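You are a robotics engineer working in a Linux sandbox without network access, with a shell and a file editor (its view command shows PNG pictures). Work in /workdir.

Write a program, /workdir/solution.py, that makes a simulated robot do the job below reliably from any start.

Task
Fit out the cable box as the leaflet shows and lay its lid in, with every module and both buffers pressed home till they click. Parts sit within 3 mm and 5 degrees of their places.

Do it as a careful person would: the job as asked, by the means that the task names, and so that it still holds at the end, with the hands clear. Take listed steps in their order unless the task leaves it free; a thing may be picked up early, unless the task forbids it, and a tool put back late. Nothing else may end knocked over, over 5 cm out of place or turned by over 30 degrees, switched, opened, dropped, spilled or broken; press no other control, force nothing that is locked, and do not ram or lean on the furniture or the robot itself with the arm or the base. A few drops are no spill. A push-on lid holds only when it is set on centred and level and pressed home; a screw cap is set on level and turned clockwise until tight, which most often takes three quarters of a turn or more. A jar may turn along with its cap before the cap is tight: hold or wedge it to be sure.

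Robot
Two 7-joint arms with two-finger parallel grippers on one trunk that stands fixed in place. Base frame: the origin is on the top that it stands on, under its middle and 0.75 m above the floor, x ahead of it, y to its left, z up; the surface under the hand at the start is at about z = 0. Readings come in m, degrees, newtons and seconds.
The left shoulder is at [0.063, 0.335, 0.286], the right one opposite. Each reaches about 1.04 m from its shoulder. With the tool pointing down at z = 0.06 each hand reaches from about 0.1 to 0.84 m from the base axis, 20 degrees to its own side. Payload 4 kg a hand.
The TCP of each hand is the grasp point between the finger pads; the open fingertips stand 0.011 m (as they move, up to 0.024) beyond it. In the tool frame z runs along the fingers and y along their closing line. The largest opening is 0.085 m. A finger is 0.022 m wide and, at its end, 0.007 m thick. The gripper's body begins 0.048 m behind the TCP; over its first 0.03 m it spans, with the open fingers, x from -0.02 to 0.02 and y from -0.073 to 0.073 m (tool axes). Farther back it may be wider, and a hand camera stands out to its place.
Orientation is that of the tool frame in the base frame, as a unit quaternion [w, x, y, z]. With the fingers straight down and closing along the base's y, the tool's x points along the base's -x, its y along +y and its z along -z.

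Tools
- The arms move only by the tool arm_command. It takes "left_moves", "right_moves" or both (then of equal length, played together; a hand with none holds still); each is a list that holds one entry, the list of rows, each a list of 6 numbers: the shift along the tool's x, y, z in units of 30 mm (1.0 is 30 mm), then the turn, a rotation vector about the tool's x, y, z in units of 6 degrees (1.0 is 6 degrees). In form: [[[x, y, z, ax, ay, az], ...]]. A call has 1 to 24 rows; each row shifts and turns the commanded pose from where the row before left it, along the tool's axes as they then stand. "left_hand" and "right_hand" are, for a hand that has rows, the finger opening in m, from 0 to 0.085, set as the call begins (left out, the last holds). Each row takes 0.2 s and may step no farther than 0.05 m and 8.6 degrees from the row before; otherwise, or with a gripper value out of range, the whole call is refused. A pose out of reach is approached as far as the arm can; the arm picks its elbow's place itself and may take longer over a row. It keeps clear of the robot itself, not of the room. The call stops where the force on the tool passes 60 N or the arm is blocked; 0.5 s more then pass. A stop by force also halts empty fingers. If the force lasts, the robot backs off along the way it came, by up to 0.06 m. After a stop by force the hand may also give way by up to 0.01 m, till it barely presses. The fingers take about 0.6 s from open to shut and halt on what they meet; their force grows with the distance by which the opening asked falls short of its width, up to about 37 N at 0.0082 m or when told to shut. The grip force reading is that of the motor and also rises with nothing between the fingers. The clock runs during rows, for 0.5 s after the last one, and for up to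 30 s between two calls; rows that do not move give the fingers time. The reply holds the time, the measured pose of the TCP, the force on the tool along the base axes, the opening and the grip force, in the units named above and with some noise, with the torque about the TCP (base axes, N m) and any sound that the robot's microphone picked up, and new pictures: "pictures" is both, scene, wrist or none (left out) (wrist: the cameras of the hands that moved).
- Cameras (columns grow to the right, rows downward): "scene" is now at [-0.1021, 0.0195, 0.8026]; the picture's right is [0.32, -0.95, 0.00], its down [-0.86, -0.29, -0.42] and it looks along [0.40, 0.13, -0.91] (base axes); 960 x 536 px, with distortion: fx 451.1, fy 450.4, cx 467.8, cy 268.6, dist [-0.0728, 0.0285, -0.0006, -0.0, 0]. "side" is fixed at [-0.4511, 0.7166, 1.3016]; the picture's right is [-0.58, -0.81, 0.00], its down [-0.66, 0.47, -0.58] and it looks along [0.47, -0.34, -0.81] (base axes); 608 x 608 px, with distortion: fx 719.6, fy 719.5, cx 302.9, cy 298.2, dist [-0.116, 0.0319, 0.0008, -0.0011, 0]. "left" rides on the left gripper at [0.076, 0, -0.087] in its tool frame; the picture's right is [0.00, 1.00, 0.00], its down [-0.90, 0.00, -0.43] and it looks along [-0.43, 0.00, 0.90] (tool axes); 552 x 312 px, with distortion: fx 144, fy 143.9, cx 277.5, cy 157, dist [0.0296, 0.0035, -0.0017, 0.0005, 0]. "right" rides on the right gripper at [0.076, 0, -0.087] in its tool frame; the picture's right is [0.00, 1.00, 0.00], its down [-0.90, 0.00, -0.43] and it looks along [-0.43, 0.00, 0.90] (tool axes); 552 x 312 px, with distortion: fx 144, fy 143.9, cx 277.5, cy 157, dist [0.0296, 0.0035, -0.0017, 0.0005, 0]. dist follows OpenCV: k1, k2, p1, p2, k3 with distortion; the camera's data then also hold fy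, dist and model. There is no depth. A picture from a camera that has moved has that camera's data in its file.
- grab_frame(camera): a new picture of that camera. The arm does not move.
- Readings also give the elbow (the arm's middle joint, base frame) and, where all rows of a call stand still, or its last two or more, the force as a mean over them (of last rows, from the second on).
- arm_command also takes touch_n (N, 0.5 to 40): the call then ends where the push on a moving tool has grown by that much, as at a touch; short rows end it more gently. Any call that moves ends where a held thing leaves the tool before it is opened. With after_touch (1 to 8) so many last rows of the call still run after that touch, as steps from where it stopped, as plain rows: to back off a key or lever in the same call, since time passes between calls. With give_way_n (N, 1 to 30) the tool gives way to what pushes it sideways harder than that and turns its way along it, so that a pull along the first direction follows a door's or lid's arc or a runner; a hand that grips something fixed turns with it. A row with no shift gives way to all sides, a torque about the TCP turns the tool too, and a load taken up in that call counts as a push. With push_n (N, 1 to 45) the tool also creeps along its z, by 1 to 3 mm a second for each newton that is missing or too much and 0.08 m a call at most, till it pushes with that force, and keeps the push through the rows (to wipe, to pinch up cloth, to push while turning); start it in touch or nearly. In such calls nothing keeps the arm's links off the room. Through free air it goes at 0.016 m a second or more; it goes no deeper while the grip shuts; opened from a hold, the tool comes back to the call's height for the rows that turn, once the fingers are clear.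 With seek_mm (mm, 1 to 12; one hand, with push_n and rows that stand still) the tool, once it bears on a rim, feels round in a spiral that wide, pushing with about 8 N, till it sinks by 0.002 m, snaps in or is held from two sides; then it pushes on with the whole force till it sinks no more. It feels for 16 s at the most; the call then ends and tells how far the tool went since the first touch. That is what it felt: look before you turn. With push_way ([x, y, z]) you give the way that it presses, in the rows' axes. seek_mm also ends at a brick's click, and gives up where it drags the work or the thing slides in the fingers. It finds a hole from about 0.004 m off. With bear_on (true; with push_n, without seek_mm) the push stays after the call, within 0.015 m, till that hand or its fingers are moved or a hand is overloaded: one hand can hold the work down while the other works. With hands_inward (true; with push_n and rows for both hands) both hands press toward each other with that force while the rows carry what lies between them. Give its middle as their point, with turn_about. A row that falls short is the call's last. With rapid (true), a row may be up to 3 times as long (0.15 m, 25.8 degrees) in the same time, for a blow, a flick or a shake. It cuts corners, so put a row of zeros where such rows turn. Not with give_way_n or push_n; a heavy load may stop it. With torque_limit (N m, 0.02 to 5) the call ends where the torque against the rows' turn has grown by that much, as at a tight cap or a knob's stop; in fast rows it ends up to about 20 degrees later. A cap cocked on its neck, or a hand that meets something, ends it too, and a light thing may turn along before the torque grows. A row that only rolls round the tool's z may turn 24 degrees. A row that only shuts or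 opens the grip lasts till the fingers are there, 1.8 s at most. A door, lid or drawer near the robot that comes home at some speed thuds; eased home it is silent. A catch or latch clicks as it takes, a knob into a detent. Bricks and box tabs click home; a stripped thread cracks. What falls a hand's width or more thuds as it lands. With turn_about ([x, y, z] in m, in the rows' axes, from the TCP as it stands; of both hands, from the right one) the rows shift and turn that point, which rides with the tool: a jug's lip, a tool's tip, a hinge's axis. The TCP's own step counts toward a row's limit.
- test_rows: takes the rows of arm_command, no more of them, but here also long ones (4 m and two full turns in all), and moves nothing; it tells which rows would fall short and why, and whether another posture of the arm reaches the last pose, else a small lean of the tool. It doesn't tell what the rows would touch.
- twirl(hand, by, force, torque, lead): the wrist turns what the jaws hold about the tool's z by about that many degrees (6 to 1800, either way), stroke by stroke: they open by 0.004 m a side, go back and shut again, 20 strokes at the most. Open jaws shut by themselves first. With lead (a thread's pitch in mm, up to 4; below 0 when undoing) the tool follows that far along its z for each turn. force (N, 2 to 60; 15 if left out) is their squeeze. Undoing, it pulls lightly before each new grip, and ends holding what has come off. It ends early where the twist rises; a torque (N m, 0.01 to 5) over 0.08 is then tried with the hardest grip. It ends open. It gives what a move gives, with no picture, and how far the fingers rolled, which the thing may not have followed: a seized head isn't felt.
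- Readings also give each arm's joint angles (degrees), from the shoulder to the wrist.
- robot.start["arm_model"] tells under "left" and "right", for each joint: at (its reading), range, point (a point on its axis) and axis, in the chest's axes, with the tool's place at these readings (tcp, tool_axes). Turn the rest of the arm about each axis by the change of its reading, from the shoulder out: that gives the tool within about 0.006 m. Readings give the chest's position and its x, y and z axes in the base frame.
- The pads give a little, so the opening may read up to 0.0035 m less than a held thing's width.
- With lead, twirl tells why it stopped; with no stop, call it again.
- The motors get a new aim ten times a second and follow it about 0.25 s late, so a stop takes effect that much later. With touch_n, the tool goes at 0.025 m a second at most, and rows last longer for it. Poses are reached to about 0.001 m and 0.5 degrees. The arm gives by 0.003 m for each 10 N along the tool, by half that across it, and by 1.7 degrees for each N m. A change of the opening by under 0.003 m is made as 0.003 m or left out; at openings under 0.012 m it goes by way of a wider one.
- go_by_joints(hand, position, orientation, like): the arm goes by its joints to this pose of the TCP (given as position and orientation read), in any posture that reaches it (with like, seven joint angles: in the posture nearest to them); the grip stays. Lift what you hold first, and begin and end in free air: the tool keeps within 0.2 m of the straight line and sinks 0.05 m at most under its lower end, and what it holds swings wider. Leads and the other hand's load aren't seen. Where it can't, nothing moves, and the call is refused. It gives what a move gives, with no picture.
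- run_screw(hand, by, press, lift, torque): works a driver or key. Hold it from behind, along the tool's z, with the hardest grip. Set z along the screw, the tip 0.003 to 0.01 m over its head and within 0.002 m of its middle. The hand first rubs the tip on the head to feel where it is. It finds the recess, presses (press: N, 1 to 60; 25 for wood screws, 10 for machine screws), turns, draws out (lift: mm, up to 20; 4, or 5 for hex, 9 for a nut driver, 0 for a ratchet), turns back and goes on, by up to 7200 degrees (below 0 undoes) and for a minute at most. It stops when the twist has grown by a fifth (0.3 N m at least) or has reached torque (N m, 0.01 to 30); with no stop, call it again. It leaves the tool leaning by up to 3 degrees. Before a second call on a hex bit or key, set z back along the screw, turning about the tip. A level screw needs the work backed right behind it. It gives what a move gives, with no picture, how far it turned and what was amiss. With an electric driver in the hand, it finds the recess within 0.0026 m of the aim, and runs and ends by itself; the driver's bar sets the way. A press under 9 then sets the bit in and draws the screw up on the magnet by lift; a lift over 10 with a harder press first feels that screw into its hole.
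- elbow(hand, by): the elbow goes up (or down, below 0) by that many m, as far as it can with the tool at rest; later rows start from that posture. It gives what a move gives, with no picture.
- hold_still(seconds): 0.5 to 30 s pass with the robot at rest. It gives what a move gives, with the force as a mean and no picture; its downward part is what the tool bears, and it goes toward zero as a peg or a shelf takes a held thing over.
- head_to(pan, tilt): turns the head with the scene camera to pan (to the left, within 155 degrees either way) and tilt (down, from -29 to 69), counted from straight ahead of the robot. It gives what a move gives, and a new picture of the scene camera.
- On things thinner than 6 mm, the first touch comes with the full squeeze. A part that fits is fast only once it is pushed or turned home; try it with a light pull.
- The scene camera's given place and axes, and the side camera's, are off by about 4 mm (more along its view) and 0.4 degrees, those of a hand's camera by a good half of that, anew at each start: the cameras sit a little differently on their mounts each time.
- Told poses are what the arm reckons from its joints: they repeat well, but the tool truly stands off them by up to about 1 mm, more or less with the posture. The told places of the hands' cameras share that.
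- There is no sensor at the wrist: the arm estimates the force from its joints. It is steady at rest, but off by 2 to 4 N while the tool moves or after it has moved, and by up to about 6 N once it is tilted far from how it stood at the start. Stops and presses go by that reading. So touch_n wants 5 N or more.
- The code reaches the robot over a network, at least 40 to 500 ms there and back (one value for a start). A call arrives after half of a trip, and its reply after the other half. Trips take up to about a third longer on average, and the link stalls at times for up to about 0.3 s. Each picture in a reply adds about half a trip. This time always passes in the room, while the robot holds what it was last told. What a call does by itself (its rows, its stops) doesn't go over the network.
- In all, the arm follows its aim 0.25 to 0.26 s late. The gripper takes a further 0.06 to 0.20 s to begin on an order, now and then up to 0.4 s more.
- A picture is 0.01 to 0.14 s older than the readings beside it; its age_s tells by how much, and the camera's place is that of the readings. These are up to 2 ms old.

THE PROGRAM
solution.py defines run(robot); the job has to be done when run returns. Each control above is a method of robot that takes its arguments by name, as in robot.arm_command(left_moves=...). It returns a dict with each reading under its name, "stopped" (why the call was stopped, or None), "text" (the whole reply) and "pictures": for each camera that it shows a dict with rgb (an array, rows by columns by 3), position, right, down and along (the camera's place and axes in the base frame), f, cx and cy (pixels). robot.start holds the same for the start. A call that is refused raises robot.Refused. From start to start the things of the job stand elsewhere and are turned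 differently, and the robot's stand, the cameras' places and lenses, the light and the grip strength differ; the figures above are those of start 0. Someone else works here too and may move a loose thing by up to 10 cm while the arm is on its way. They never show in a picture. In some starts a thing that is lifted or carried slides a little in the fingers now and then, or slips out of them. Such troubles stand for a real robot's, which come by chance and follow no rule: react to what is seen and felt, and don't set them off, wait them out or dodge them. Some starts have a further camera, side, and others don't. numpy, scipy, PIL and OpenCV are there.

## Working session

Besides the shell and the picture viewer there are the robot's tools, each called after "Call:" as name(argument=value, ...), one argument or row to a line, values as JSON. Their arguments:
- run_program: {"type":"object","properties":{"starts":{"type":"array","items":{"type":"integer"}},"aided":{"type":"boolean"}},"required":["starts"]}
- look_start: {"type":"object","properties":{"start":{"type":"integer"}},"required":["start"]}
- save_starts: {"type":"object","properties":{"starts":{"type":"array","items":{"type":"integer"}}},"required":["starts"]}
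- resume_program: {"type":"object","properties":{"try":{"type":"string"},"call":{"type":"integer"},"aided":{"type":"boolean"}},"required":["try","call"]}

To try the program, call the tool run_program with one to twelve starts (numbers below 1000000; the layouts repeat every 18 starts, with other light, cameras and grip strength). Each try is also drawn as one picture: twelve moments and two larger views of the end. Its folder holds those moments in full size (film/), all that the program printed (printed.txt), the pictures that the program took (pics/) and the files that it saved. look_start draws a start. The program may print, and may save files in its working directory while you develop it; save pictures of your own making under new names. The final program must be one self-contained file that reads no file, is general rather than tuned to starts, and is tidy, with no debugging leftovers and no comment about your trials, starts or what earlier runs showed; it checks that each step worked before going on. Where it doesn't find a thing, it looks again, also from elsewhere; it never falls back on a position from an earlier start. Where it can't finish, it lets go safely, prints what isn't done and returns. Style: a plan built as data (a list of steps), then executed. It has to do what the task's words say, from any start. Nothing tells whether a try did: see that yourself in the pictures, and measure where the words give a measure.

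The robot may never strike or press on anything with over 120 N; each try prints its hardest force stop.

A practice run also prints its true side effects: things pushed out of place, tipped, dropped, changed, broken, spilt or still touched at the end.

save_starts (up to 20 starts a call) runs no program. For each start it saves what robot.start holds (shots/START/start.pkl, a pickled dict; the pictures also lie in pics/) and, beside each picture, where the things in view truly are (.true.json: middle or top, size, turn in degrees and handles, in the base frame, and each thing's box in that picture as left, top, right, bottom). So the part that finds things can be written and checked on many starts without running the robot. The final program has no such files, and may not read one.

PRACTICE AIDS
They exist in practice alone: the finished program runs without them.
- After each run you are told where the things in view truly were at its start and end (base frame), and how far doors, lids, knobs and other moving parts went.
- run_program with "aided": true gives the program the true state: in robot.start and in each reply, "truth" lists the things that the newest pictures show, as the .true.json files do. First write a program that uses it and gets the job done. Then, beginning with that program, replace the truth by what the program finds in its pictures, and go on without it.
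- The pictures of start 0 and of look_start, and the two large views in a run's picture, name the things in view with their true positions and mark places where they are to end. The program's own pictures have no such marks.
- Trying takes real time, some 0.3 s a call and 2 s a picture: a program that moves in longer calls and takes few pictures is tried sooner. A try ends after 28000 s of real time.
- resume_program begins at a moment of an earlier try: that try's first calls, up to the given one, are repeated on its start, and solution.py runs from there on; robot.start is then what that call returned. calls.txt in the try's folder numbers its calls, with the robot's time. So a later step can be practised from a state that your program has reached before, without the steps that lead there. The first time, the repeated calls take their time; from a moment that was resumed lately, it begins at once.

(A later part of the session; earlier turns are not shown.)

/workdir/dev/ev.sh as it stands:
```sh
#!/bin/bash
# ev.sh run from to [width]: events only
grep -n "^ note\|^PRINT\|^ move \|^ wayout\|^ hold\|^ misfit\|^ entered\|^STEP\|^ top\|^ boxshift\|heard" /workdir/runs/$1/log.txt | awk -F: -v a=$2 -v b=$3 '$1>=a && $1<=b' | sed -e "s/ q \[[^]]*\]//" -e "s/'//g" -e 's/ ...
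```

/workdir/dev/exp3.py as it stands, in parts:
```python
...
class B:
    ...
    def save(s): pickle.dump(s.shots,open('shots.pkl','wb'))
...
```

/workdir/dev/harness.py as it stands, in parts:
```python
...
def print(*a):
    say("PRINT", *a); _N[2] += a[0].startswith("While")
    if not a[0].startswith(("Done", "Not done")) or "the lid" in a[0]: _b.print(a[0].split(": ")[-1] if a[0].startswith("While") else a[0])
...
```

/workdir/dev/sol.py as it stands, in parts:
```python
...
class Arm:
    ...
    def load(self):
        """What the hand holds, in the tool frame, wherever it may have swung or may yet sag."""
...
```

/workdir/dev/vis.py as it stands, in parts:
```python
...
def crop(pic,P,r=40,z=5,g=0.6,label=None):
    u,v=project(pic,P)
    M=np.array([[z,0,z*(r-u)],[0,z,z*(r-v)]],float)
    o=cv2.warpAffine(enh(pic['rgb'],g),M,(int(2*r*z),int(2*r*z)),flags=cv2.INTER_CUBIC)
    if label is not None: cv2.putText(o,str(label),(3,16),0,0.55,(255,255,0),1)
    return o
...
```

```bash
cd /workdir && dev/ev.sh 051_start156 96 108; dev/ev.sh 051_start156 653 1087 150; grep -n "go_by_joints\|test_rows" runs/050_start149/calls.txt | awk -F: '$1>420' | head -60 | cut -c1-200
```

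```text
106: note buffer (80.1 -254.7 -0.7 -265.4 90.0) sup 0.76 n0 score 0.84 ok
107: boxshift None 8.0s
108:STEP click the switch into bay 1 call 64
653:STEP click a buffer into the left hole call 401
661: note buffer (80.0 -254.7 -0.7 -267.2 90.0) sup 0.76 n0 score 0.93 ok
662: move buffer left via (152.1 -111.0 -0.7 45.0 90.0) take 3.1 (79.1 -237.3 20.6 -267.2 30.0) op32 give 1.6 (164.4 -98.7 20.6 45.0 30.0) op32 18.0s
669: note buffer (79.3 -254.8 -0.7 -268.9 90.0) sup 0.86 n0 score 0.96 ok
679:PRINT  the buffer slipped out of the fingers.
707: note frame (299.5 -290.3 35.9 38.2 0.0) sup 0.81 n2163 ok
715: note buffer (97.8 -206.7 -0.7 -212.8 90.0) sup 0.65 n0 score 0.70 ok
723: note buffer (97.9 -206.9 -0.7 -211.4 90.0) sup 0.64 n0 score 0.76 ok
724: move buffer left SEAT take 3.9 (72.3 -191.2 15.6 -211.4 60.0) op32 give 2.2 (220.9 -382.0 65.9 -96.8 30.0) op20 6.9s
732: note buffer (98.1 -206.1 -0.7 -208.3 90.0) sup 0.69 n0 score 0.77 ok
744:   c466 t1072 (-32.4 80.5 133.6 -127.1 6.8) F [0.1, -0.3, -0.2] w0.0 [heard: thud]
745:PRINT  the buffer slipped out of the fingers.
781: note frame (300.1 -290.8 35.9 38.1 0.0) sup 0.84 n1119 ok
791: note buffer (-92.8 11.7 -0.7 -120.1 90.0) sup 0.66 n0 score 0.70 ok
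798: note buffer (-92.5 11.3 -0.7 -120.3 90.0) sup 0.65 n0 score 0.68 ok
799: move buffer left via (286.5 -113.6 -0.7 90.0 90.0) take 3.4 (-105.6 8.6 19.1 -210.3 45.0) op38 give 1.9 (279.5 -104.6 20.3 0.0 0.0) op38 24.7s
810: note buffer (-91.8 11.4 -0.7 -118.9 90.0) sup 0.79 n0 score 0.89 ok
839: note buffer (286.2 -113.4 -1.2 -268.6 90.0) sup 0.80 n0 score 0.89 ok
840: move buffer left SEAT take 2.9 (285.5 -83.4 15.1 -268.6 60.0) op32 give 3.7 (221.3 -382.5 65.9 -96.9 30.0) op20 11.0s
848: note buffer (286.2 -113.6 -1.2 -269.0 90.0) sup 0.74 n0 score 0.82 ok
864: note buffer (223.2 -368.6 100.6 83.0 0.2) sup 0.84 n15 ok
865: hold [0.1 0.2 0. ] [-0. -0.  0.]
866: note frame (298.5 -289.5 35.9 38.2 0.0) sup 0.83 n366 ok
870: note buffer (218.3 -397.7 47.5 83.5 0.3) sup 0.87 n15 ok
871: hold [0. 0. 0.] [-0. -0.  0.]
872: note frame (298.7 -289.5 35.9 38.1 0.0) sup 0.87 n353 ok
884: entered True [-0.8 -2.   1.2]
888: misfit buffer aside 1.9 high 1.2 askew 1.8
891: note frame (298.4 -289.5 35.9 38.2 0.0) sup 0.85 n362 ok
898: note frame (298.8 -290.0 35.9 38.2 0.0) sup 0.80 n567 ok
899: note buffer (218.6 -398.9 34.8 29.1 0.6) sup 0.89 n40 score 0.70 ok
900: misfit buffer aside 1.1 high -1.1 askew 0.6
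917:   c595 t1429 (220.6 -400.9 79.3 -211.1 30.0) F [0.1, 2.0, 40.4] w0.0 [heard: snap]  
922: top buffer -0.3
923:PRINT Done: click a buffer into the left hole.
924:STEP click a buffer into the right hole call 599
943: note buffer (-30.3 -63.2 -0.7 -126.0 90.0) sup 0.61 n0 score 0.72 ok
944: move buffer right SEAT take 4.1 (-47.9 -87.5 15.6 -126.0 60.0) op32 give 2.0 (409.5 -227.3 65.9 -36.8 30.0) op20 7.4s
950: note buffer (-31.1 -64.3 -0.7 -125.7 90.0) sup 0.80 n0 score 0.92 ok
966: note buffer (398.6 -219.0 99.7 -216.6 0.3) sup 0.63 n15 ok
967: hold [ 0.1 -0.3  0. ] [ 0. -0. -0.]
968: note frame (300.4 -289.1 35.9 38.3 0.0) sup 0.66 n524 ok
972: note buffer (422.7 -235.8 47.3 -216.7 0.2) sup 0.69 n18 ok
973: hold [0.  0.1 0. ] [ 0. -0. -0.]
974: note frame (300.6 -288.8 35.9 38.5 0.0) sup 0.75 n434 ok
986: entered True [ 0.2 -0.4  0.8]
990: misfit buffer aside 0.4 high 0.8 askew 0.9
993: note frame (301.0 -288.8 35.9 38.2 0.0) sup 0.67 n528 ok
1000: note frame (300.8 -289.8 35.9 38.3 0.0) sup 0.66 n608 ok
1001: note buffer (425.4 -236.6 36.8 78.7 2.2) sup 0.76 n44 score 0.63 ok
1002: misfit buffer aside 0.6 high 0.9 askew 2.2
1025: top buffer 0.8
1032: note frame (300.2 -289.3 35.9 38.1 0.0) sup 0.72 n825 ok
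1033: note buffer (424.1 -237.3 36.7 -4.3 0.0) sup 0.70 n54 score 0.52 ok
1034: misfit buffer aside 0.6 high 0.8 askew 0.0
1057: top buffer 0.8
1064: note frame (300.7 -289.5 35.9 38.2 0.0) sup 0.78 n697 ok
1065: note buffer (424.4 -237.3 36.7 66.4 0.0) sup 0.86 n46 score 0.65 ok
1066: misfit buffer aside 0.6 high 0.8 askew 0.0
1080:   c720 t1649 (422.4 -240.2 79.4 -128.5 14.2) F [-0.3, 0.5, 39.1] w0.0 [heard: snap]  
1085: top buffer -0.4
1086:PRINT Done: click a buffer into the right hole.
1087:STEP lay the lid into the frame call 724
424:424 988.2 s go_by_joints
425:425 997.2 s go_by_joints
426:426 997.3 s test_rows
444:444 1023.9 s go_by_joints
445:445 1025.0 s go_by_joints
447:447 1030.2 s go_by_joints
448:448 1032.8 s go_by_joints
449:449 1035.0 s go_by_joints
450:450 1038.2 s go_by_joints
452:452 1041.6 s go_by_joints
453:453 1046.1 s go_by_joints
454:454 1047.3 s go_by_joints
456:456 1050.4 s go_by_joints
457:457 1053.5 s go_by_joints
458:458 1054.7 s go_by_joints
460:460 1059.1 s go_by_joints
462:462 1062.0 s go_by_joints
463:463 1063.9 s go_by_joints
464:464 1066.0 s go_by_joints
466:466 1069.7 s go_by_joints
467:467 1072.4 s go_by_joints
468:468 1074.9 s go_by_joints
469:469 1078.4 s go_by_joints
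470:470 1082.0 s go_by_joints
474:474 1104.3 s go_by_joints
475:475 1105.4 s go_by_joints
477:477 1107.4 s go_by_joints
478:478 1110.9 s go_by_joints
480:480 1117.1 s go_by_joints
481:481 1118.2 s go_by_joints
483:483 1123.5 s go_by_joints
486:486 1134.2 s go_by_joints
487:487 1143.6 s go_by_joints
488:488 1144.9 s go_by_joints
489:489 1145.0 s test_rows
496:496 1161.0 s go_by_joints
498:498 1165.4 s go_by_joints
501:501 1175.2 s go_by_joints
502:502 1175.3 s test_rows
509:509 1191.8 s go_by_joints
510:510 1195.0 s go_by_joints
512:512 1199.5 s go_by_joints
513:513 1200.6 s go_by_joints
516:516 1215.1 s go_by_joints
517:517 1215.3 s test_rows
524:524 1231.8 s go_by_joints
525:525 1235.2 s go_by_joints
526:526 1237.8 s go_by_joints
527:527 1240.5 s go_by_joints
528:528 1242.9 s go_by_joints
530:530 1247.3 s go_by_joints
533:533 1282.7 s go_by_joints
534:534 1283.8 s go_by_joints
535:535 1283.9 s test_rows
536:536 1285.5 s go_by_joints
538:538 1290.8 s go_by_joints
541:541 1323.7 s go_by_joints
542:542 1328.3 s go_by_joints
543:543 1328.4 s test_rows
544:544 1330.0 s go_by_joints
```

```bash
cd /workdir && cat src/55_arm.py | sed -n 1,240p
```

```text
# ---------------------------------------------------------------- the robot

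WIDE_OPEN = 0.085
STILL = [0.0] * 6
TOUCH, GENTLE, FIRM, HARDEST = 6, 12, (25, 40), 56
# How far beside the elbow the line of the hardest push may pass before the elbow gives up.
ELBOW_LEVER = 0.22


class Refusal(Trouble):
    """The robot has refused a call, and nothing has moved."""


class Body:
    """The link to the robot, its newest readings and its cameras."""

    def __init__(self, robot, bench):
        self.robot, self.bench, self.reading, self.clicks = robot, bench, robot.start, 0
        chest = pose(robot.start["chest position"], np.transpose(robot.start["chest axes"]))
        self.arms = [Arm(name, Chain(robot.start["arm_model"][name], chest), self) for name in HANDS]
        self.fixed_cameras = [camera for camera in robot.start["pictures"] if camera not in HANDS]

    def call(self, control, **arguments):
        try:
            reply = getattr(self.robot, control)(**arguments)
        except self.robot.Refused as refusal:
            raise Refusal(f"the robot refused {control}: {refusal}") from None
        if "left_position" in reply:
            self.reading = reply
        sounds = " ".join(line for line in reply["text"].splitlines() if line.startswith("heard"))
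        self.clicks += ("snap" in sounds or "click" in sounds) - ("pop" in sounds)
        return reply

    def stand(self):
        return MAST + joined(foot_solids(arm.chain) for arm in self.arms)

    def blinds(self, but=()):
        """What stands on the table and may hide things."""
        return self.stand() + LEAFLET_SOLIDS.moved(self.bench.leaflet) + self.bench.solids(but)

    def free_arms(self):
        """The arms that may move: while one holds a thing, only that one."""
        return [arm for arm in self.arms if not arm.other.held]

    def views(self, reply):
        robot = self.stand() + joined(arm.solids() for arm in self.arms)
        return [View(camera, picture, self.bench.mounts, robot) for camera, picture in reply["pictures"].items()]

    def overview(self):
        """New views of the cameras that stand in the room."""
        return [view for camera in self.fixed_cameras for view in self.views(self.call("grab_frame", camera=camera))]


class Arm:
    """One arm with its gripper. While it works, the other stands upright and out of the way."""

    def __init__(self, name, chain, body):
        self.name, self.chain, self.body = name, chain, body
        self.held = self.hold = self.grasp = None
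        self.failures = []

    def read(self, name):
        return np.array(self.body.reading[f"{self.name}_{name}"])

    @property
    def tool(self):
        return pose(self.read("position"), Rotation.from_quat(np.roll(self.read("orientation"), -1)).as_matrix())

    @property
    def opening(self):
        return float(np.clip(self.read("grip_width"), 0, WIDE_OPEN))

    @property
    def other(self):
        return next(arm for arm in self.body.arms if arm is not self)

    @property
    def parked(self):
        return self.tool[2, 3] > 1.1

    def solids(self):
        return link_solids(self.chain, self.read("joint angles")) + hand_solids(self.opening).moved(self.tool)

    def load(self):
        """What the hand holds, in the tool frame, wherever it may have swung or may yet sag."""
        if not self.held:
            return Solids()
        pinch, holds = pose(self.grasp.tool[:3, 3]), [self.hold]
        if self.grasp.askew:
            holds += [self.hold @ pinch @ turn(x=swing) @ inverse(pinch) for swing in (-90, -45, 45, 90)]
        elif self.held.kind is FRAME:
            holds.append(partway(inverse(self.grasp.tool), self.hold, 1.5))
        return joined(self.held.shape.solids.moved(hold) for hold in holds)

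    def clearance(self, without=None, other=None):
        """The room as this arm finds it without a thing, and with the other arm parked unless its solids are given."""
        bench, idle = self.body.bench, self.other
        other = other or link_solids(idle.chain, idle.read("joint angles") if idle.parked else idle.parking())
        moving = without or self.held
        room = (self.body.stand() + other + bench.furniture() + bench.solids(bench.company(moving) if moving else ()))
        return Clearance(self.chain, room, bench.floor, hand_solids(self.opening) + self.load())

    def misgivings(self, tool):
        """A cost for each time that work has failed in about this pose."""
        return sum(1.5 for failure in self.failures if apart(failure, tool) < 0.02
                   and np.trace(failure[:3, :3].T @ tool[:3, :3]) > 2.85)

    def parking(self):
        """The nearest upright posture that is well clear of the wall."""
        now, bench = self.read("joint angles"), self.body.bench
        postures = np.array([folded(swing, fold, np.clip(now[6], -90, 90))
                             for fold in UPRIGHT_FOLDS for swing in range(-150, 151, 15)])
        gaps = Clearance(self.chain, MAST + bench.furniture(), bench.floor, hand_solids(WIDE_OPEN)).of_arm(postures)
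        return postures[np.argmin(np.abs(postures[:, 0] - now[0]) + 3 * postures[:, 1] - 30 * gaps / MM)]

    def command(self, control, **arguments):
        reply = self.body.call(control, **arguments)
        if self.held:
            self.mind_hold(gone="left the tool" in (reply["stopped"] or ""))
        return reply

    def mind_hold(self, gone):
        """Keep track of the held thing. If the fingers have closed farther, it has slipped out or turned in them."""
        thing, grasp = self.held, self.grasp
        self.body.bench.move(thing, self.tool @ self.hold)
        narrowed = grasp.width - self.opening > min(5 * MM, 0.6 * grasp.squeeze)
        if narrowed and (gone or grasp.light or self.opening < 2 * MM):
            thing.found, self.held = False, None
            raise Trouble(f"the {thing.kind.name} slipped out of the fingers")
        if (narrowed or gone) and not grasp.askew:
            self.grasp = replace(grasp, askew=True)
            raise Trouble(f"the {thing.kind.name} has turned in the fingers")

    def rows(self, rows, opening=None, **options):
        if opening is not None:
            options[f"{self.name}_hand"] = float(np.clip(opening, 0, WIDE_OPEN))
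        return self.command("arm_command", **{f"{self.name}_moves": [rows]}, **options)

    def rows_by(self, goals, step):
        """The rows that lead straight from pose to pose."""
        tools = [self.tool]
        for goal in goals:
            tools += between(tools[-1], goal, step, 6)
        return [np.append(within(last, new[:3, 3]) / (30 * MM), twist(last, new) / 6).tolist()
                for last, new in zip(tools, tools[1:])]

    def reaches(self, goals):
        reply = self.body.call("test_rows", **{f"{self.name}_moves": [self.rows_by(goals, 20 * MM)[:24]]})
        return "fall short" not in reply["text"]

    def glide(self, goal, step=12 * MM, **options):
        """Move the tool straight to a pose, in rows of at most this step. Tells whether it was stopped."""
        rows = self.rows_by([goal], step)
        return any(self.rows(rows[first:first + 24], **options)["stopped"] for first in range(0, len(rows), 24))

    def feel(self, goal, step=1.5 * MM):
        """Glide towards a pose till the tool meets something. Tells whether it did, as two stops in one place show."""
        stop = None
        while self.glide(goal, step, touch_n=TOUCH):
            if stop is not None and apart(stop, self.tool) < 0.8 * MM:
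                return True
            stop = self.tool
        return False

    def press(self, force):
        """Press straight down till the force is reached; the robot then eases off by itself."""
        self.glide(raised(self.tool, -force * 1.15 * MM), force * 0.05 * MM, touch_n=force)

    def bear_down(self):
        """Press down till a click is heard or the force is as high as it may be, then ease off. The push grows
        by small steps and gives way sideways, as far as the elbow allows, which keeps the part from jamming."""
        def row(way):
            return np.append(way @ self.tool[:3, :3] / (30 * MM), STILL[3:]).tolist()

        clicks, slack, ways = self.body.clicks, self.read("ft_force"), []
        while self.body.clicks <= clicks and len(ways) < 32 and np.linalg.norm(self.read("ft_force")) < HARDEST:
            force = self.read("ft_force") - slack
            lever = np.linalg.norm(np.cross(self.read("position") - self.read("elbow"), unit(force)))
            ways.append(np.append(force[:2] / 4 * (lever < ELBOW_LEVER), min(force[2] / 6 - 6, -1.6)) * MM)
            if self.rows([row(ways[-1])])["stopped"]:
                return
        self.rows([row(-np.sum(ways, 0) / 5)] * 5)

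    def seek(self):
        """Feel round for the opening that the held thing is to sink into."""
        self.rows([STILL] * 2, push_n=10, seek_mm=4, push_way=(-self.tool[2, :3]).tolist())

    def spread(self, opening):
        self.rows([STILL], opening)

    def ready_fingers(self, opening):
        """Set the empty fingers to an opening, away from everything if they might meet something here."""
        before, clearance = self.opening, self.clearance()
        clearance.hand = joined(hand_solids(width) for width in np.linspace(before, opening, 7))
        if abs(opening - before) > MM and clearance.of_hand(self.tool) < MARGIN / 2:
            self.park()
        self.spread(opening)
        if self.opening > 1.1 * opening + 1.5 * MM:
            self.spread(before)
            raise Trouble(f"something is between the {self.name} fingers")

    def release(self, opening):
        self.held = None
        self.spread(opening)

    def look(self):
        return self.body.views(self.rows([STILL], pictures="wrist"))[0]

    def park(self):
        if not self.parked:
            self.follow(self.parking())

    def travel(self, posture):
        self.other.park()
        self.follow(posture)

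    def follow(self, goal):
        """Go to a posture by a route that is clear of everything known."""
        care = {"peril": self.body.bench.peril, "strays": 2} if self.held else {}
        route = self.clearance(other=self.other.solids()).route(self.read("joint angles"), goal, **care)
        for start, end in zip(route, route[1:]):
            self.hop(start, end)

    def hop(self, start, end):
        """Move the joints evenly, in pieces that the robot accepts and along which the tool keeps near a line."""
        tools = self.chain.forward(np.linspace(start, end, 9))[0]
        path, orientation = tools[:, :3, 3], np.roll(Rotation.from_matrix(tools[-1, :3, :3]).as_quat(), 1)
        sag = min(path[0, 2], path[-1, 2]) - path[:, 2].min()
        if np.linalg.norm(path - np.linspace(path[0], path[-1], 9), axis=1).max() < 0.16 and sag < 0.03:
            with suppress(Refusal):
                reply = self.command("go_by_joints", hand=self.name, position=path[-1].tolist(),
                                     orientation=orientation.tolist(), like=end.tolist())
                if reply["stopped"]:
                    raise Trouble(f"the {self.name} arm was stopped on its way: {reply['stopped']}")
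                return
        if np.abs(end - start).max() > 8:
            self.hop(start, (start + end) / 2)
            self.hop((start + end) / 2, end)
        elif self.glide(tools[-1]):
            raise Trouble(f"the {self.name} arm was stopped on its way")
```

```bash
cd /workdir && sed -n 468,560p runs/050_start149/calls.txt | awk '{printf "%s:%s ", $1, substr($4,1,4)}'; echo; ls runs/050_start149/pics | awk -F_ '$1>=465 && $1<=560' | grep png | tr '\n' ' '; python - <<'EOF'
import json,glob,numpy as np,os
for f in sorted(glob.glob('/workdir/runs/050_start149/pics/*.json')):
    n=int(os.path.basename(f).split('_')[0])
    if 440<=n<=600 and ('left' in f or 'right' in f):
        j=json.load(open(f)); p=np.array(j['position']); a=np.array(j['along'])-0.15*np.array(j['down'])
        print(n, (p*1e3).round(), ((p-a*p[2]/a[2])*1e3).round()[:2], end=' ; ')
EOF
```

```text
468:go_b 469:go_b 470:go_b 471:arm_ 472:grab 473:grab 474:go_b 475:go_b 476:arm_ 477:go_b 478:go_b 479:arm_ 480:go_b 481:go_b 482:arm_ 483:go_b 484:arm_ 485:arm_ 486:go_b 487:go_b 488:go_b 489:test 490:arm_ 491:arm_ 492:arm_ 493:arm_ 494:arm_ 495:arm_ 496:go_b 497:arm_ 498:go_b 499:arm_ 500:arm_ 501:go_b 502:test 503:arm_ 504:arm_ 505:arm_ 506:arm_ 507:arm_ 508:arm_ 509:go_b 510:go_b 511:arm_ 512:go_b 513:go_b 514:arm_ 515:arm_ 516:go_b 517:test 518:arm_ 519:arm_ 520:arm_ 521:arm_ 522:arm_ 523:arm_ 524:go_b 525:go_b 526:go_b 527:go_b 528:go_b 529:arm_ 530:go_b 531:arm_ 532:arm_ 533:go_b 534:go_b 535:test 536:go_b 537:arm_ 538:go_b 539:arm_ 540:arm_ 541:go_b 542:go_b 543:test 544:go_b 545:arm_ 546:go_b 547:arm_ 548:arm_ 549:go_b 550:go_b 551:test 552:go_b 553:arm_ 554:go_b 555:arm_ 556:go_b 557:arm_ 558:go_b 559:go_b 560:arm_ 
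473_right.png 475_right.png 490_right.png 493_right.png 498_right.png 502_right.png 506_right.png 508_right.png 512_right.png 519_left.png 520_scene.png 521_side.png 524_left.png 527_left.png 530_left.png 532_left.png 546_left.png 548_left.png 560_left.png 449 [406. -64. 111.] [364.   8.] ; 451 [438.  51. 111.] [365.   9.] ; 460 [322.  48. 190.] [451. -74.] ; 473 [334. -50. 167.] [157. -71.] ; 475 [305. -54. 115.] [183. -68.] ; 490 [334. -52. 166.] [156. -72.] ; 493 [121.  96. 108.] [-82.  96.] ; 498 [-121.  -96.  108.] [ 79. -97.] ; 502 [122. -96. 108.] [-81. -95.] ; 506 [167. 100. 249.] [167.  24.] ; 508 [152.  20. 250.] [ 99. -35.] ; 512 [-223.    3.  249.] [-224.  -74.] ; 519 [  98. -110.  249.] [ 98. -36.] ; 524 [  51. -166.  148.] [ 50. -56.] ; 527 [198. -56. 195.] [ 50. -56.] ; 530 [  50. -166.  148.] [ 50. -56.] ; 532 [151. -90.  91.] [  92. -125.] ; 546 [ -12. -170.  146.] [ 44. -74.] ; 548 [ 140. -130.  148.] [ 45. -74.] ; 560 [  42. -132.  176.] [ 42. -78.] ; 563 [154. -78. 147.] [ 44. -79.] ; 579 [  19. -189.  147.] [ 18. -79.] ; 581 [130. -78. 147.] [ 19. -79.] ; 588 [  15. -182.  147.] [ 15. -72.] ; 590 [ 116. -107.   91.] [  56. -141.] ; 596 [  16. -182.  147.] [ 16. -73.] ; 598 [ 116. -107.   91.] [  57. -141.] ; 
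```

```bash
cd /workdir && python - <<'EOF'
from PIL import Image
import json,glob,numpy as np,os
d='/workdir/runs/050_start149/pics/'
names=['498_right','502_right','524_left','546_left','579_left','588_left']
W=Image.new('RGB',(3*552,2*312))
for i,n in enumerate(names):
    im=Image.open(d+n+'.png').convert('RGB').crop((138,50,414,206)).resize((552,312),Image.LANCZOS)
    W.paste(im,((i%3)*552,(i//3)*312))
W.save('dev/a.png')
for f in sorted(glob.glob(d+'*.json'),key=lambda f:int(os.path.basename(f).split('_')[0])):
    n=int(os.path.basename(f).split('_')[0])
    if 600<=n<=800 and ('left' in f or 'right' in f):
        j=json.load(open(f)); p=np.array(j['position']); a=np.array(j['along'])-0.15*np.array(j['down'])
        print(n, ((p-a*p[2]/a[2])*1e3).round()[:2].astype(int), end=' ')
EOF
```

```text
605 [ 16 -41] 607 [-15 -71] 609 [ -20 -160] 612 [ 275 -240] 615 [ -38 -152] 623 [ 313 -562] 625 [ 509 -511] 627 [ 391 -375] 630 [ 713 -336] 632 [ 714 -335] 634 [235  83] 636 [313 269] 638 [108  93] 640 [108  93] 644 [-224  -74] 653 [ 16 -72] 660 [ 17 -70] 662 [  85 -111] 667 [ -25 -140] 685 [  7 -89] 687 [  6 -90] 689 [-10 -61] 691 [ 19 -88] 694 [ -22 -106] 696 [ 30 -94] 699 [ -38 -152] 706 [167  25] 710 [-224  -74] 716 [182  40] 718 [182  40] 721 [ 770 -190] 725 [ 695 -232] 728 [ 864 -135] 730 [ 758 -135] 734 [ 19 -88] 737 [ -23 -104] 739 [  52 -172] 742 [ 314 -561] 744 [ 509 -512] 746 [ 392 -375] 748 [ 714 -337] 750 [ 714 -336] 752 [235  83] 754 [313 267] 756 [107  92] 758 [108  93] 762 [-224  -74] 770 [ 274 -239] 773 [ -38 -152] 777 [ -1 -67] 779 [  0 -67] 781 [  0 -67] 783 [ -54 -157] 800 [-18 -76] 
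```

View /workdir/dev/a.png

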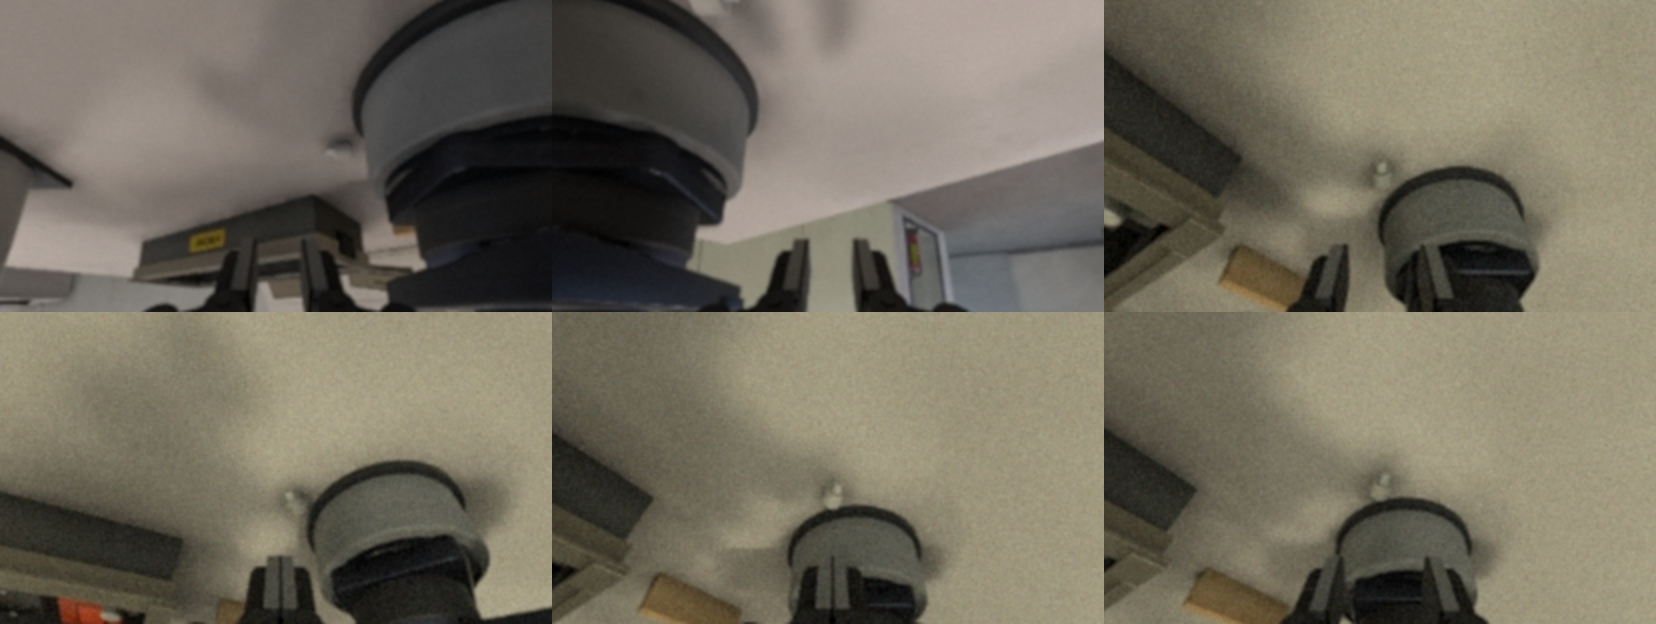

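```bash
cd /workdir && cat src/70_grasps.py && grep -n "MAST" src/*.py | cut -c1-150; sed -n '/^MAST/,/^$/p' src/45_planner.py src/40_chain.py src/52_bench.py; grep -h "fall short" runs/0*/log.txt | cut -c1-260 | sed 's/.*moves.: [0-9]*}//' | head -20
```

```text
# ---------------------------------------------------------------- choosing grasps

LEAD = 60 * MM
MOUTH = 6 * MM
STEEPEST = 63


@dataclass(eq=False)
class Approach:
    """How an arm comes to a part at a place: from its hover along the lead to the mouth, then straight down."""
    arm: Arm
    grasp: Grasp
    like: np.ndarray
    stroke: np.ndarray
    opening: float
    posture: np.ndarray
    cost: float

    def poses(self, place):
        """The tool at the hover, at the mouth and on the part, for a part that lies about as planned."""
        tool = place @ self.like @ self.grasp.tool
        return [pose(stop[:3, 3] - self.stroke[-1, :3, 3]) @ tool for stop in self.stroke[::2]]


def approaches(arms, thing, place, grasps, entry=0.0, laden=True, likes=None):
    """The best approach for each arm and grasp that can get at a thing in a place, and take it along if laden."""
    options = [(grasp, like, place @ like @ grasp.tool) for grasp in grasps for like in likes or thing.shape.likes]
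    options = [option for option in options if -option[2][2, 2] > np.cos(np.radians(STEEPEST))]
    found = []
    for width in {grasp.width for grasp, _, _ in options}:
        shut = hand_solids(width)
        clear = [(grasp, like, tool) for grasp, like, tool in options
                 if grasp.width == width and shut.bottoms(tool) > arms[0].body.bench.height + 0.3 * MM]
        found += [approach for arm in arms if clear for approach in weighed(arm, thing, place, clear, entry, laden)]
    return {(approach.arm, approach.grasp): approach for approach in sorted(found, key=lambda approach: -approach.cost)}


def weighed(arm, thing, place, options, entry, laden):
    """The approaches that an arm can make for grasps of one width, with their costs."""
    picks, strokes = [], []
    for grasp, like, tool in options:
        mouth = raised(tool, entry + MOUTH)
        for way in [np.array([0, 0, 1])] + [-tool[:3, 2]] * bool(tool[2, 2] > -0.9):
            picks.append((grasp, like))
            strokes.append([pose(way * lead) @ mouth for lead in (LEAD, LEAD / 2, 0)] + [raised(tool, entry / 2), tool])
    strokes, clearance = np.array(strokes), arm.clearance(without=thing)
    postures, costs = clearance.postures(strokes[:, ::2])
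    costs += 4 * (1 + strokes[:, -1, 2, 2]) + [0.5 * grasp.cost + arm.misgivings(stroke[-1])
                                                for (grasp, _), stroke in zip(picks, strokes)]
    usable = np.flatnonzero(np.isfinite(costs))
    width, spares = picks[0][0].width, picks[0][0].spares
    usable = usable[hand_solids(width).gaps_to(clearance.room, strokes[usable, -1], 2 * MM) > 0]
    if laden:
        lifted = np.tile(place, (len(usable), 2, 1, 1))
        lifted[..., :3, 3] += strokes[usable, :2, :3, 3] - strokes[usable, -1:, :3, 3]
        tight = min(3 * MM, thing.shape.solids.gaps_to(clearance.room, place) - MM)
        usable = usable[(thing.shape.solids.gaps_to(clearance.room, lifted) > (2 * MM, tight)).all(1)]
    room = clearance.room + thing.shape.solids.moved(place)
    for rank, spare in enumerate(spares):
        opening = width + spare * MM
        gaps = hand_solids(opening).gaps_to(room, strokes[usable], 8 * MM).min(1)
        for index, gap in zip(usable, gaps):
            if gap > 1.2 * MM:
                yield Approach(arm, *picks[index], strokes[index], opening, postures[index],
                               costs[index] + 0.1 * rank + 1.5 * ramp(gap, 7 * MM, MM) ** 2)
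        usable = usable[(gaps < 5 * MM) & (gaps > -6 * MM)]


def free_spots(body, thing, haste=False):
    """Points of the table with room round them: first those that both arms reach well or, in haste, those near the
    thing; last those where work has failed."""
    bench = body.bench
    points = bench.chart(0.02, 0.1).points(bench.height).reshape(-1, 3)
    room = body.blinds(bench.company(thing)).gaps(points + (0, 0, 15 * MM)) - min(thing.shape.radius, 0.08)
    reaches = np.array([np.linalg.norm((points - arm.chain.shoulder)[:, :2], axis=1) for arm in body.arms])
    strain, far = np.abs(reaches - 0.47).max(0), np.linalg.norm(points - bench.the(BOX).middle, axis=1)
    failed = sum(np.linalg.norm(points - tool[:3, 3], axis=1) < 0.08 for arm in body.arms for tool in arm.failures)
    costs = np.maximum(strain, 0.19) - np.minimum(room, 0.08) + 0.15 * far + failed
    spots = []
    for index in np.argsort(costs + haste * np.linalg.norm((points - thing.middle)[:, :2], axis=1)):
        if room[index] > 25 * MM and all(np.linalg.norm(points[index] - spot) > 0.09 for spot in spots):
            spots.append(points[index])
    return spots


def stopovers(body, thing, spot):
    """Poses in which a part can be laid down at a spot, to be taken up again in another way.
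    A buffer that is tipped over is let go a little higher, since the fingers then reach below it."""
    shape, room = thing.shape, body.blinds([thing])
    righted = abs(thing.place[2, 2] - shape.rests[0][2, 2]) < 0.3 or len(shape.rests) == 1
    spot = spot + (0, 0, 9 * MM * (thing.kind is BUFFER and not righted))
    places = [pose(spot) @ turn(z=yaw) @ rest for rest in (shape.rests[:1] if righted else shape.rests[:-1])
              for yaw in range(0, 180 if rest[2, 2] > 0.9 and len(shape.likes) > 1 else 360, 45)]
    return [place for place in places if thing.kind.small or (
        shape.solids.gaps_to(room, place) > 20 * MM and body.bench.bears(carry(place, shape.corners)))]


def arching(way, place):
    """An approach with the frame, changed so that it comes down in an arc round the far rail's place."""
    side = np.sign(way.grasp.tool[1, 3])
    span = place[:3, 1] * side * 0.13
    stroke = [pose(span * (np.cos(angle) - 1) + (0, 0, 0.13 * np.sin(angle))) @ way.stroke[-1]
              for angle in np.radians((90, 60, 30, 0))]
    stroke = np.array([raised(stroke[0], LEAD)] + stroke)
    postures, costs = way.arm.clearance().postures(stroke[None])
    return replace(way, stroke=stroke, posture=postures[0], cost=way.cost + costs[0])


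def best_pair(takes, gives):
    """The cheapest two approaches, one of each kind, that share arm and grasp, with their cost."""
    return min(((takes[key].cost + gives[key].cost + 2, takes[key], gives[key]) for key in takes if key in gives),
               key=lambda entry: entry[0], default=(np.inf, None, None))


def next_move(body, thing, seat, entry):
    """The first leg of the best way, if any, to bring a thing to its seat: how to take it, how to give it and where."""
    def ways(place, height=0.0):
        return approaches(body.arms, thing, place, thing.shape.grasps, height)

    places = [thing.place, seat]
    stands = [ways(thing.place, entry * (apart(thing.place, seat) < entry + MOUTH)), ways(seat, entry)]
    if not stands[1]:
        raise Trouble(f"no hand can get at the seat of the {thing.kind.name}")
    for tried, spot in enumerate(free_spots(body, thing)[:14] + [None]):
        costs = np.array([[best_pair(takes, gives)[0] for gives in stands] for takes in stands])
        if thing.kind.small and body.bench.aloft(thing.shape, thing.place):
            costs[0, 1] = costs[1, 0] = np.inf
        lengths, onward = dijkstra(costs, indices=1, return_predecessors=True)
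        if spot is None or not stands[0] or lengths[0] < 5.5 + 1.5 * tried:
            break
        places += stopovers(body, thing, spot)
        stands += [ways(place) for place in places[len(stands):]]
    if np.isinf(lengths[0]):
        return None, None, None
    return *best_pair(stands[0], stands[onward[0]])[1:], places[onward[0]]


@cache
def tiptoes():
    """Poses of the shut hand, leaning this way and that, in which its lowest point is at the origin."""
    balls, tools = hand_solids(0).balls, []
    for aside, ahead, roll in itertools.product(range(-45, 46, 15), range(-45, 46, 15), range(0, 360, 90)):
        tool = turn(x=aside) @ turn(y=ahead) @ DOWN @ turn(z=roll)
        points = carry(tool, balls[:, :3]) - balls[:, 3:] * (0, 0, 1)
        tools.append(pose(-points[points[:, 2] < points[:, 2].min() + 0.1 * MM].mean(0)) @ tool)
    return np.array([tool for tool in tools if np.linalg.norm(tool[:3, 3]) < 30 * MM])


def nudges(thing, way):
    """Poses of the shut hand, in a thing's frame, for shoving the thing along a way or dragging it by its top."""
    points = carry(thing.place, thing.shape.corners) - thing.middle
    rear, low, high = (points @ way).min(), points[:, 2].min(), points[:, 2].max()
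    spots = [(rear - behind * MM, aside * MM, low + 2 * MM) for behind in (5, 10, 17) for aside in (0, 5, -5)]
    if thing.kind is not BUFFER:
        spots.append((0, 0, high + 3 * MM))
    frame = inverse(thing.place) @ pose(thing.middle) @ turn(z=heading(way))
    return np.vstack([frame @ pose(spot) @ tiptoes() for spot in spots])


def way_out(body, thing):
    """How to come at a thing that no hand can take, and where to nudge it so that one can."""
    room = body.blinds([thing])
    tight = min(thing.shape.solids.gaps_to(room, thing.place), 4 * MM) - 2 * MM
    ways = sorted(spokes(36), key=lambda way: -abs(way @ thing.place[:3, 2]))
    for far, way in itertools.product((20, 45, 90, 160), ways):
        places = np.array([pose(way * length * MM) @ thing.place for length in np.linspace(0, far, 2 + far // 15)])
        if (thing.shape.solids.gaps_to(room, places).min() < tight or body.bench.peril(places[-1, :3, 3]) > 5
                or not approaches(body.arms, thing, places[-1], thing.shape.grasps)):
            continue
        tools = nudges(thing, way)
        clear = hand_solids(0).gaps_to(room, places[:, None] @ tools, 2 * MM).min(0) > MM
        grasps = [Grasp(tool, 0, 0, (0,)) for tool in tools[clear]]
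        cost, take, _ = best_pair(*(approaches(body.arms, thing, place, grasps, laden=False, likes=[pose()])
                                    for place in (thing.place, places[-1])))
        if np.isfinite(cost):
            return take, places[-1]
    raise Trouble(f"no hand can get at the {thing.kind.name}")


def awkward(body, steps, place, among):
    """Those among the steps whose seats no hand gets at well with the box in a place."""
    bench, found = body.bench, []
    with bench.supposing():
        bench.move(bench.the(BOX), place)
        for step in steps:
            part, seat = bench.loose(step.kind, place @ step.seat), place @ step.seat
            if step in among and all(way.cost > 3.2 for way in
                                     approaches(body.arms, part, seat, part.shape.grasps, step.entry).values()):
                found.append(step)
            part.place, part.found, part.fitted = seat, True, True
    return found


def box_shift(body, steps, origin):
    """How to take the box and where near its origin to shift it, if the hands then get at the seats better."""
    bench, box = body.bench, body.bench.the(BOX)
    start, room = box.place, body.blinds(bench.company(box))

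    def ways(place):
        return approaches(body.arms, box, place, box.shape.grasps, 30 * MM, laden=False)

    def round_about(place, among):
        return [step for spoke in spokes(4) for step in awkward(body, steps, place @ pose(spoke * 4 * MM), among)]

    def clear(place):
        passing = np.array(between(start, place, 10 * MM, 6))
        gaps = box.shape.solids.gaps_to(room, passing)
        return bench.bears(carry(place, box.shape.corners)) and gaps[-1] > 12 * MM and gaps.min() > 2 * MM

    worst = round_about(start, steps)
    places = [origin @ pose(spoke * length) @ turn(z=yaw)
              for yaw in (0, 12, -12, 24, -24) for length in (0.025, 0.04) for spoke in spokes(12) if worst]
    fair = itertools.islice((place for place in places if clear(place) and not awkward(body, steps, place, worst)), 8)
    for count, place in sorted(((len(round_about(place, worst)), place) for place in fair), key=lambda entry: entry[0]):
        cost, take, _ = best_pair(ways(start), ways(place))
        if count < len(worst) and np.isfinite(cost) and not awkward(body, steps, place, steps):
            return take, place
    return None, None
src/45_planner.py:8:MAST = (drum(55, (0, 45)) + rod((0, 0, 0), (0, 0, 0.06), 0.042) + block((-112, 82), 32, (82, 102))
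src/55_arm.py:35:        return MAST + joined(foot_solids(arm.chain) for arm in self.arms)
src/55_arm.py:113:        gaps = Clearance(self.chain, MAST + bench.furniture(), bench.floor, hand_solids(WIDE_OPEN)).of_arm(postures)
MAST = (drum(55, (0, 45)) + rod((0, 0, 0), (0, 0, 0.06), 0.042) + block((-112, 82), 32, (82, 102))
        + block((-100, -50), 25, (100, 118)) + rod((0, 0, 0.1), (-0.155, 0, 0.72), 0.024)
        + rod((-0.13, 0, 0.78), (-0.11, 0, 0.85), 0.1))

{'stopped': None, 'text': "right hand would fall short: row 4, 5 (row 4: the arm would meet the robot's body; short by 0.016 m and 0.0 degrees; no clear posture reaches the last pose from here)", 'right hand would fall short': "row 4, 5 (row 4: the arm would m
{'stopped': None, 'text': 'right hand would fall short: row 3, 4, 5, 6, 7 (row 3: joint 4 at its end (1 is at the shoulder); short by 0.017 m and 0.0 degrees; no clear posture reaches the last pose from here)', 'right hand would fall short': 'row 3, 4, 5, 6, 7
{'stopped': None, 'text': 'right hand would fall short: row 5, 6 (row 5: joint 6, 7 at its end (1 is at the shoulder); short by 0.037 m and 24.0 degrees; another posture of the arm reaches the last pose)', 'right hand would fall short': 'row 5, 6 (row 5: joint
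 left hand would fall short: row 2, 3 (row 2: the arm would meet the robot's body; short by 0.02 m and 0.0 degrees; no clear posture reaches the last pose from here; it does with the tool turned by [-1
PRINT While trying to click a socket into bay 3: the left arm would fall short.
 right hand would fall short: row 1, 2, 3 (row 1: the arm would meet the robot's body; short by 0.01 m and 0.0 degrees; no clear posture reaches the last pose from here; it does with the tool turned by
PRINT While trying to slide a grommet into the right notch: the right arm would fall short.
 right hand would fall short: row 1, 2, 3 (row 1: the arm would meet the robot's body; short by 0.02 m and 1.0 degrees; no clear posture reaches the last pose from here; it does with the tool turned by
PRINT While trying to slide a grommet into the right notch: the right arm would fall short.
 left hand would fall short: row 2, 3, 4 (row 2: the arm would meet the robot's body; short by 0.015 m and 0.0 degrees; no clear posture reaches the last pose from here; it does with the tool turned by
PRINT While trying to slide a grommet into the left notch: the left arm would fall short.
 left hand would fall short: row 2, 3, 4, 5 (row 2: the arm would meet the other arm; short by 0.015 m and 0.0 degrees; another posture of the arm reaches the last pose)
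PRINT While trying to click a buffer into the left hole: the left arm would fall short.
 left hand would fall short: row 1, 2, 3, 4 (row 1: the arm would meet the robot's body; short by 0.012 m and 0.0 degrees; no clear posture reaches the last pose from here; it does with the tool turned
PRINT While trying to slide a grommet into the left notch: the left arm would fall short.
 right hand would fall short: row 1, 2, 3 (row 1: the arm would meet the robot's body; short by 0.012 m and 0.0 degrees; no clear posture reaches the last pose from here; it does with the tool turned b
PRINT While trying to slide a grommet into the right notch: the right arm would fall short.
 right hand would fall short: row 1, 2, 3 (row 1: the arm would meet the robot's body; short by 0.017 m and 0.0 degrees; no clear posture reaches the last pose from here; it does with the tool turned b
PRINT While trying to slide a grommet into the right notch: the right arm would fall short.
 right hand would fall short: row 1, 2, 3 (row 1: the arm would meet the robot's body; short by 0.008 m and 0.0 degrees; no clear posture reaches the last pose from here; it does with the tool turned b
```

```bash
cd /workdir && sed -n 1,62p src/45_planner.py; grep -l "fall short" runs/0*/log.txt; cat dev/t_mc.py | head -50; cat dev/ctx.py | head -40
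```

```text
# ---------------------------------------------------------------- keeping clear of things

MARGIN = 10 * MM
LINK_RADIUS = 0.07
SWIVELS = (0, 25, -25, 50, -50)
ELBOW_UP_FOLDS = ((8, 139, 33), (22, 118, 40), (-8, 130, 58), (8, 90, 82))
UPRIGHT_FOLDS = ((-12, 25, 15), (8, 25, 15))
MAST = (drum(55, (0, 45)) + rod((0, 0, 0), (0, 0, 0.06), 0.042) + block((-112, 82), 32, (82, 102))
        + block((-100, -50), 25, (100, 118)) + rod((0, 0, 0.1), (-0.155, 0, 0.72), 0.024)
        + rod((-0.13, 0, 0.78), (-0.11, 0, 0.85), 0.1))


def link_solids(chain, posture):
    """An arm without its hand."""
    joints = chain.forward(np.array([posture]))[1][0]
    return rod(chain.shoulder, joints[3], 0.06) + rod(joints[3], joints[5], 0.055)


def foot_solids(chain):
    foot = pose((*chain.shoulder[:2], 0))
    return (rod((0, 0, 0), (0, 0, 0.2), 0.048) + rod((0, 0, 0.22), (0, 0, 0.29), 0.068)
            + block(51, 51, (0, 3)) + block((-62, -30), 28, (0, 110), 8)).moved(foot)


class Clearance:
    """Tells how near one arm, with what it holds, comes to the room, and finds ways through it."""

    def __init__(self, chain, room, floor, hand):
        self.chain, self.room, self.floor, self.hand = chain, room, floor, hand

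    def of_hand(self, tools):
        return np.minimum(self.hand.gaps_to(self.room, tools), self.hand.bottoms(tools) - self.floor)

    def of_links(self, postures):
        joints = self.chain.forward(postures)[1]
        centres = np.concatenate([np.linspace(joints[:, 1], joints[:, 3], 9)[4:],
                                  np.linspace(joints[:, 3], joints[:, 5], 7)[1:]])
        return np.minimum(self.room.gaps(centres), centres[..., 2] - self.floor).min(0) - LINK_RADIUS

    def of_arm(self, postures):
        postures = np.asarray(postures)
        return np.minimum(self.of_hand(self.chain.forward(postures)[0]), self.of_links(postures))

    def postures(self, strokes):
        """For each stroke, a row of tool poses, the posture to begin it in and its cost, infinite if out of reach."""
        chosen, costs = np.zeros((len(strokes), 7)), np.full(len(strokes), np.inf)
        wrists = strokes[..., :3, 3] - self.chain.hand * strokes[..., :3, 2] - self.chain.shoulder
        near = (np.abs(np.linalg.norm(wrists, axis=-1) - 0.485) < 0.245).all(1)
        for swivel, bend in itertools.product(SWIVELS, (1, -1)):
            open_ = np.flatnonzero(near & np.isinf(costs))
            if not len(open_):
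                break
            found, slack = self.chain.solve(strokes[open_].reshape(-1, 4, 4), swivel, bend)
            good = (slack > 2) & (found[:, 3] > 20) & (np.abs(found[:, 4]) < 125) & (np.abs(found[:, 5]) > 8)
            good[good] = self.of_links(found[good]) > MARGIN
            cost = np.where(good, 4 / np.maximum(slack, 1) + np.abs(found[:, 6]) / 400 + abs(swivel) / 20, np.inf)
            found = found.reshape(len(open_), -1, 7)
            smooth = np.ptp(found, axis=1).max(1) < 60
            chosen[open_], costs[open_] = found[:, 0], np.where(smooth, cost.reshape(len(open_), -1).max(1), np.inf)
        return chosen, costs

    def passes(self, start, end):
runs/004_start0/log.txt
runs/023_start52/log.txt
runs/024_start65/log.txt
runs/025_start56/log.txt
runs/036_start84/log.txt
runs/037_start92/log.txt
runs/040_start101/log.txt
runs/049_start119/log.txt
runs/049_start137/log.txt
from t_plan import *
EXTRA=[g for skew,mid,w in ((0,12,12.5),(11,12,14),(22,12,16),(35,11,17),(50,10,17),(61,9,19.5),(72,9,19.5),(81,9,19),(90,9,18)) for s in (1,-1) for g in pinches((0,0,mid),turn(x=s*skew),w,[(4.5,0),(3,7),(3,-7),(4.5,9),(4.5,-9)],range(45,136,15))]
def cases(n,count=8):
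    b,body=world(n); box=b.the(BOX); rng=np.random.default_rng(n)
    for k,st in enumerate(PLAN):
        seat=box.place@st.seat; p=b.loose(st.kind,seat); home=p.middle.copy()
        if k in (2,5,8):
            room=body.blinds([p]); c=0
            while c<count:
                x=home+(seat[:3,3]-home)*rng.uniform()+rng.normal(0,.05,3); x[2]=b.height
                rest=p.shape.rests[1] if st.kind is GROMMET else p.shape.rests[0] if st.kind is BUFFER else p.shape.rests[rng.integers(4)]
                pl=pose(x)@turn(z=rng.uniform(0,360))@rest
                if p.shape.solids.gaps_to(room,pl)<0 or b.peril(x)>7.5: continue
                c+=1; p.place=pl; p.found=True
                yield b,body,p,st,k,c
        p.place,p.found,p.fitted=seat,True,True
if __name__=='__main__':
  for n in map(int,sys.argv[1:]):
    o=[];t0=time.time()
    for b,body,p,st,k,c in cases(n):
        if st.kind is not BUFFER or approaches(body.arms,p,p.place,p.shape.grasps): continue
        if approaches(body.arms,p,p.place,EXTRA): o.append("X")
        near=sorted((round(float(p.shape.solids.gaps_to(s,p.place,.1))*1e3),nm) for nm,s in [(t.kind.name[:5],t.shape.solids.moved(t.place)) for t in b.known([p])]+[('mast',MAST),('foot',joined(foot_solids(a.chain) for a in body.arms))])[:2]
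        try: w,pl=way_out(body,p); o.append(st.kind.name[0]+('D' if hand_solids(0).bottoms(w.stroke[-1])>p.middle[2] else 'S')+'%.0f@%.0f'%(apart(pl,p.place)*1e3,tilt(w)))
        except Trouble: o.append('%s%d.%d:NONE%s'%(st.kind.name[0],k,c,str(near).replace("'",'').replace(' ','')))
    print(n,'%.0fs'%(time.time()-t0),*o,flush=True)
from rec import *
import fake
cv2.setNumThreads(1)
def scene(run,V,n):
    m=V[n].meta; b=Bench(THINGS); b.height=m['height']; b.leaflet=m['leaflet']; b.mounts=V[n].mounts
    for t,(k,p,f) in zip(b.things,m['things']):
        t.fitted=f
        if p is not None: t.place,t.found=p,True
    return Body(fake.Fake(int(run.split('start')[1])%18),b)
```

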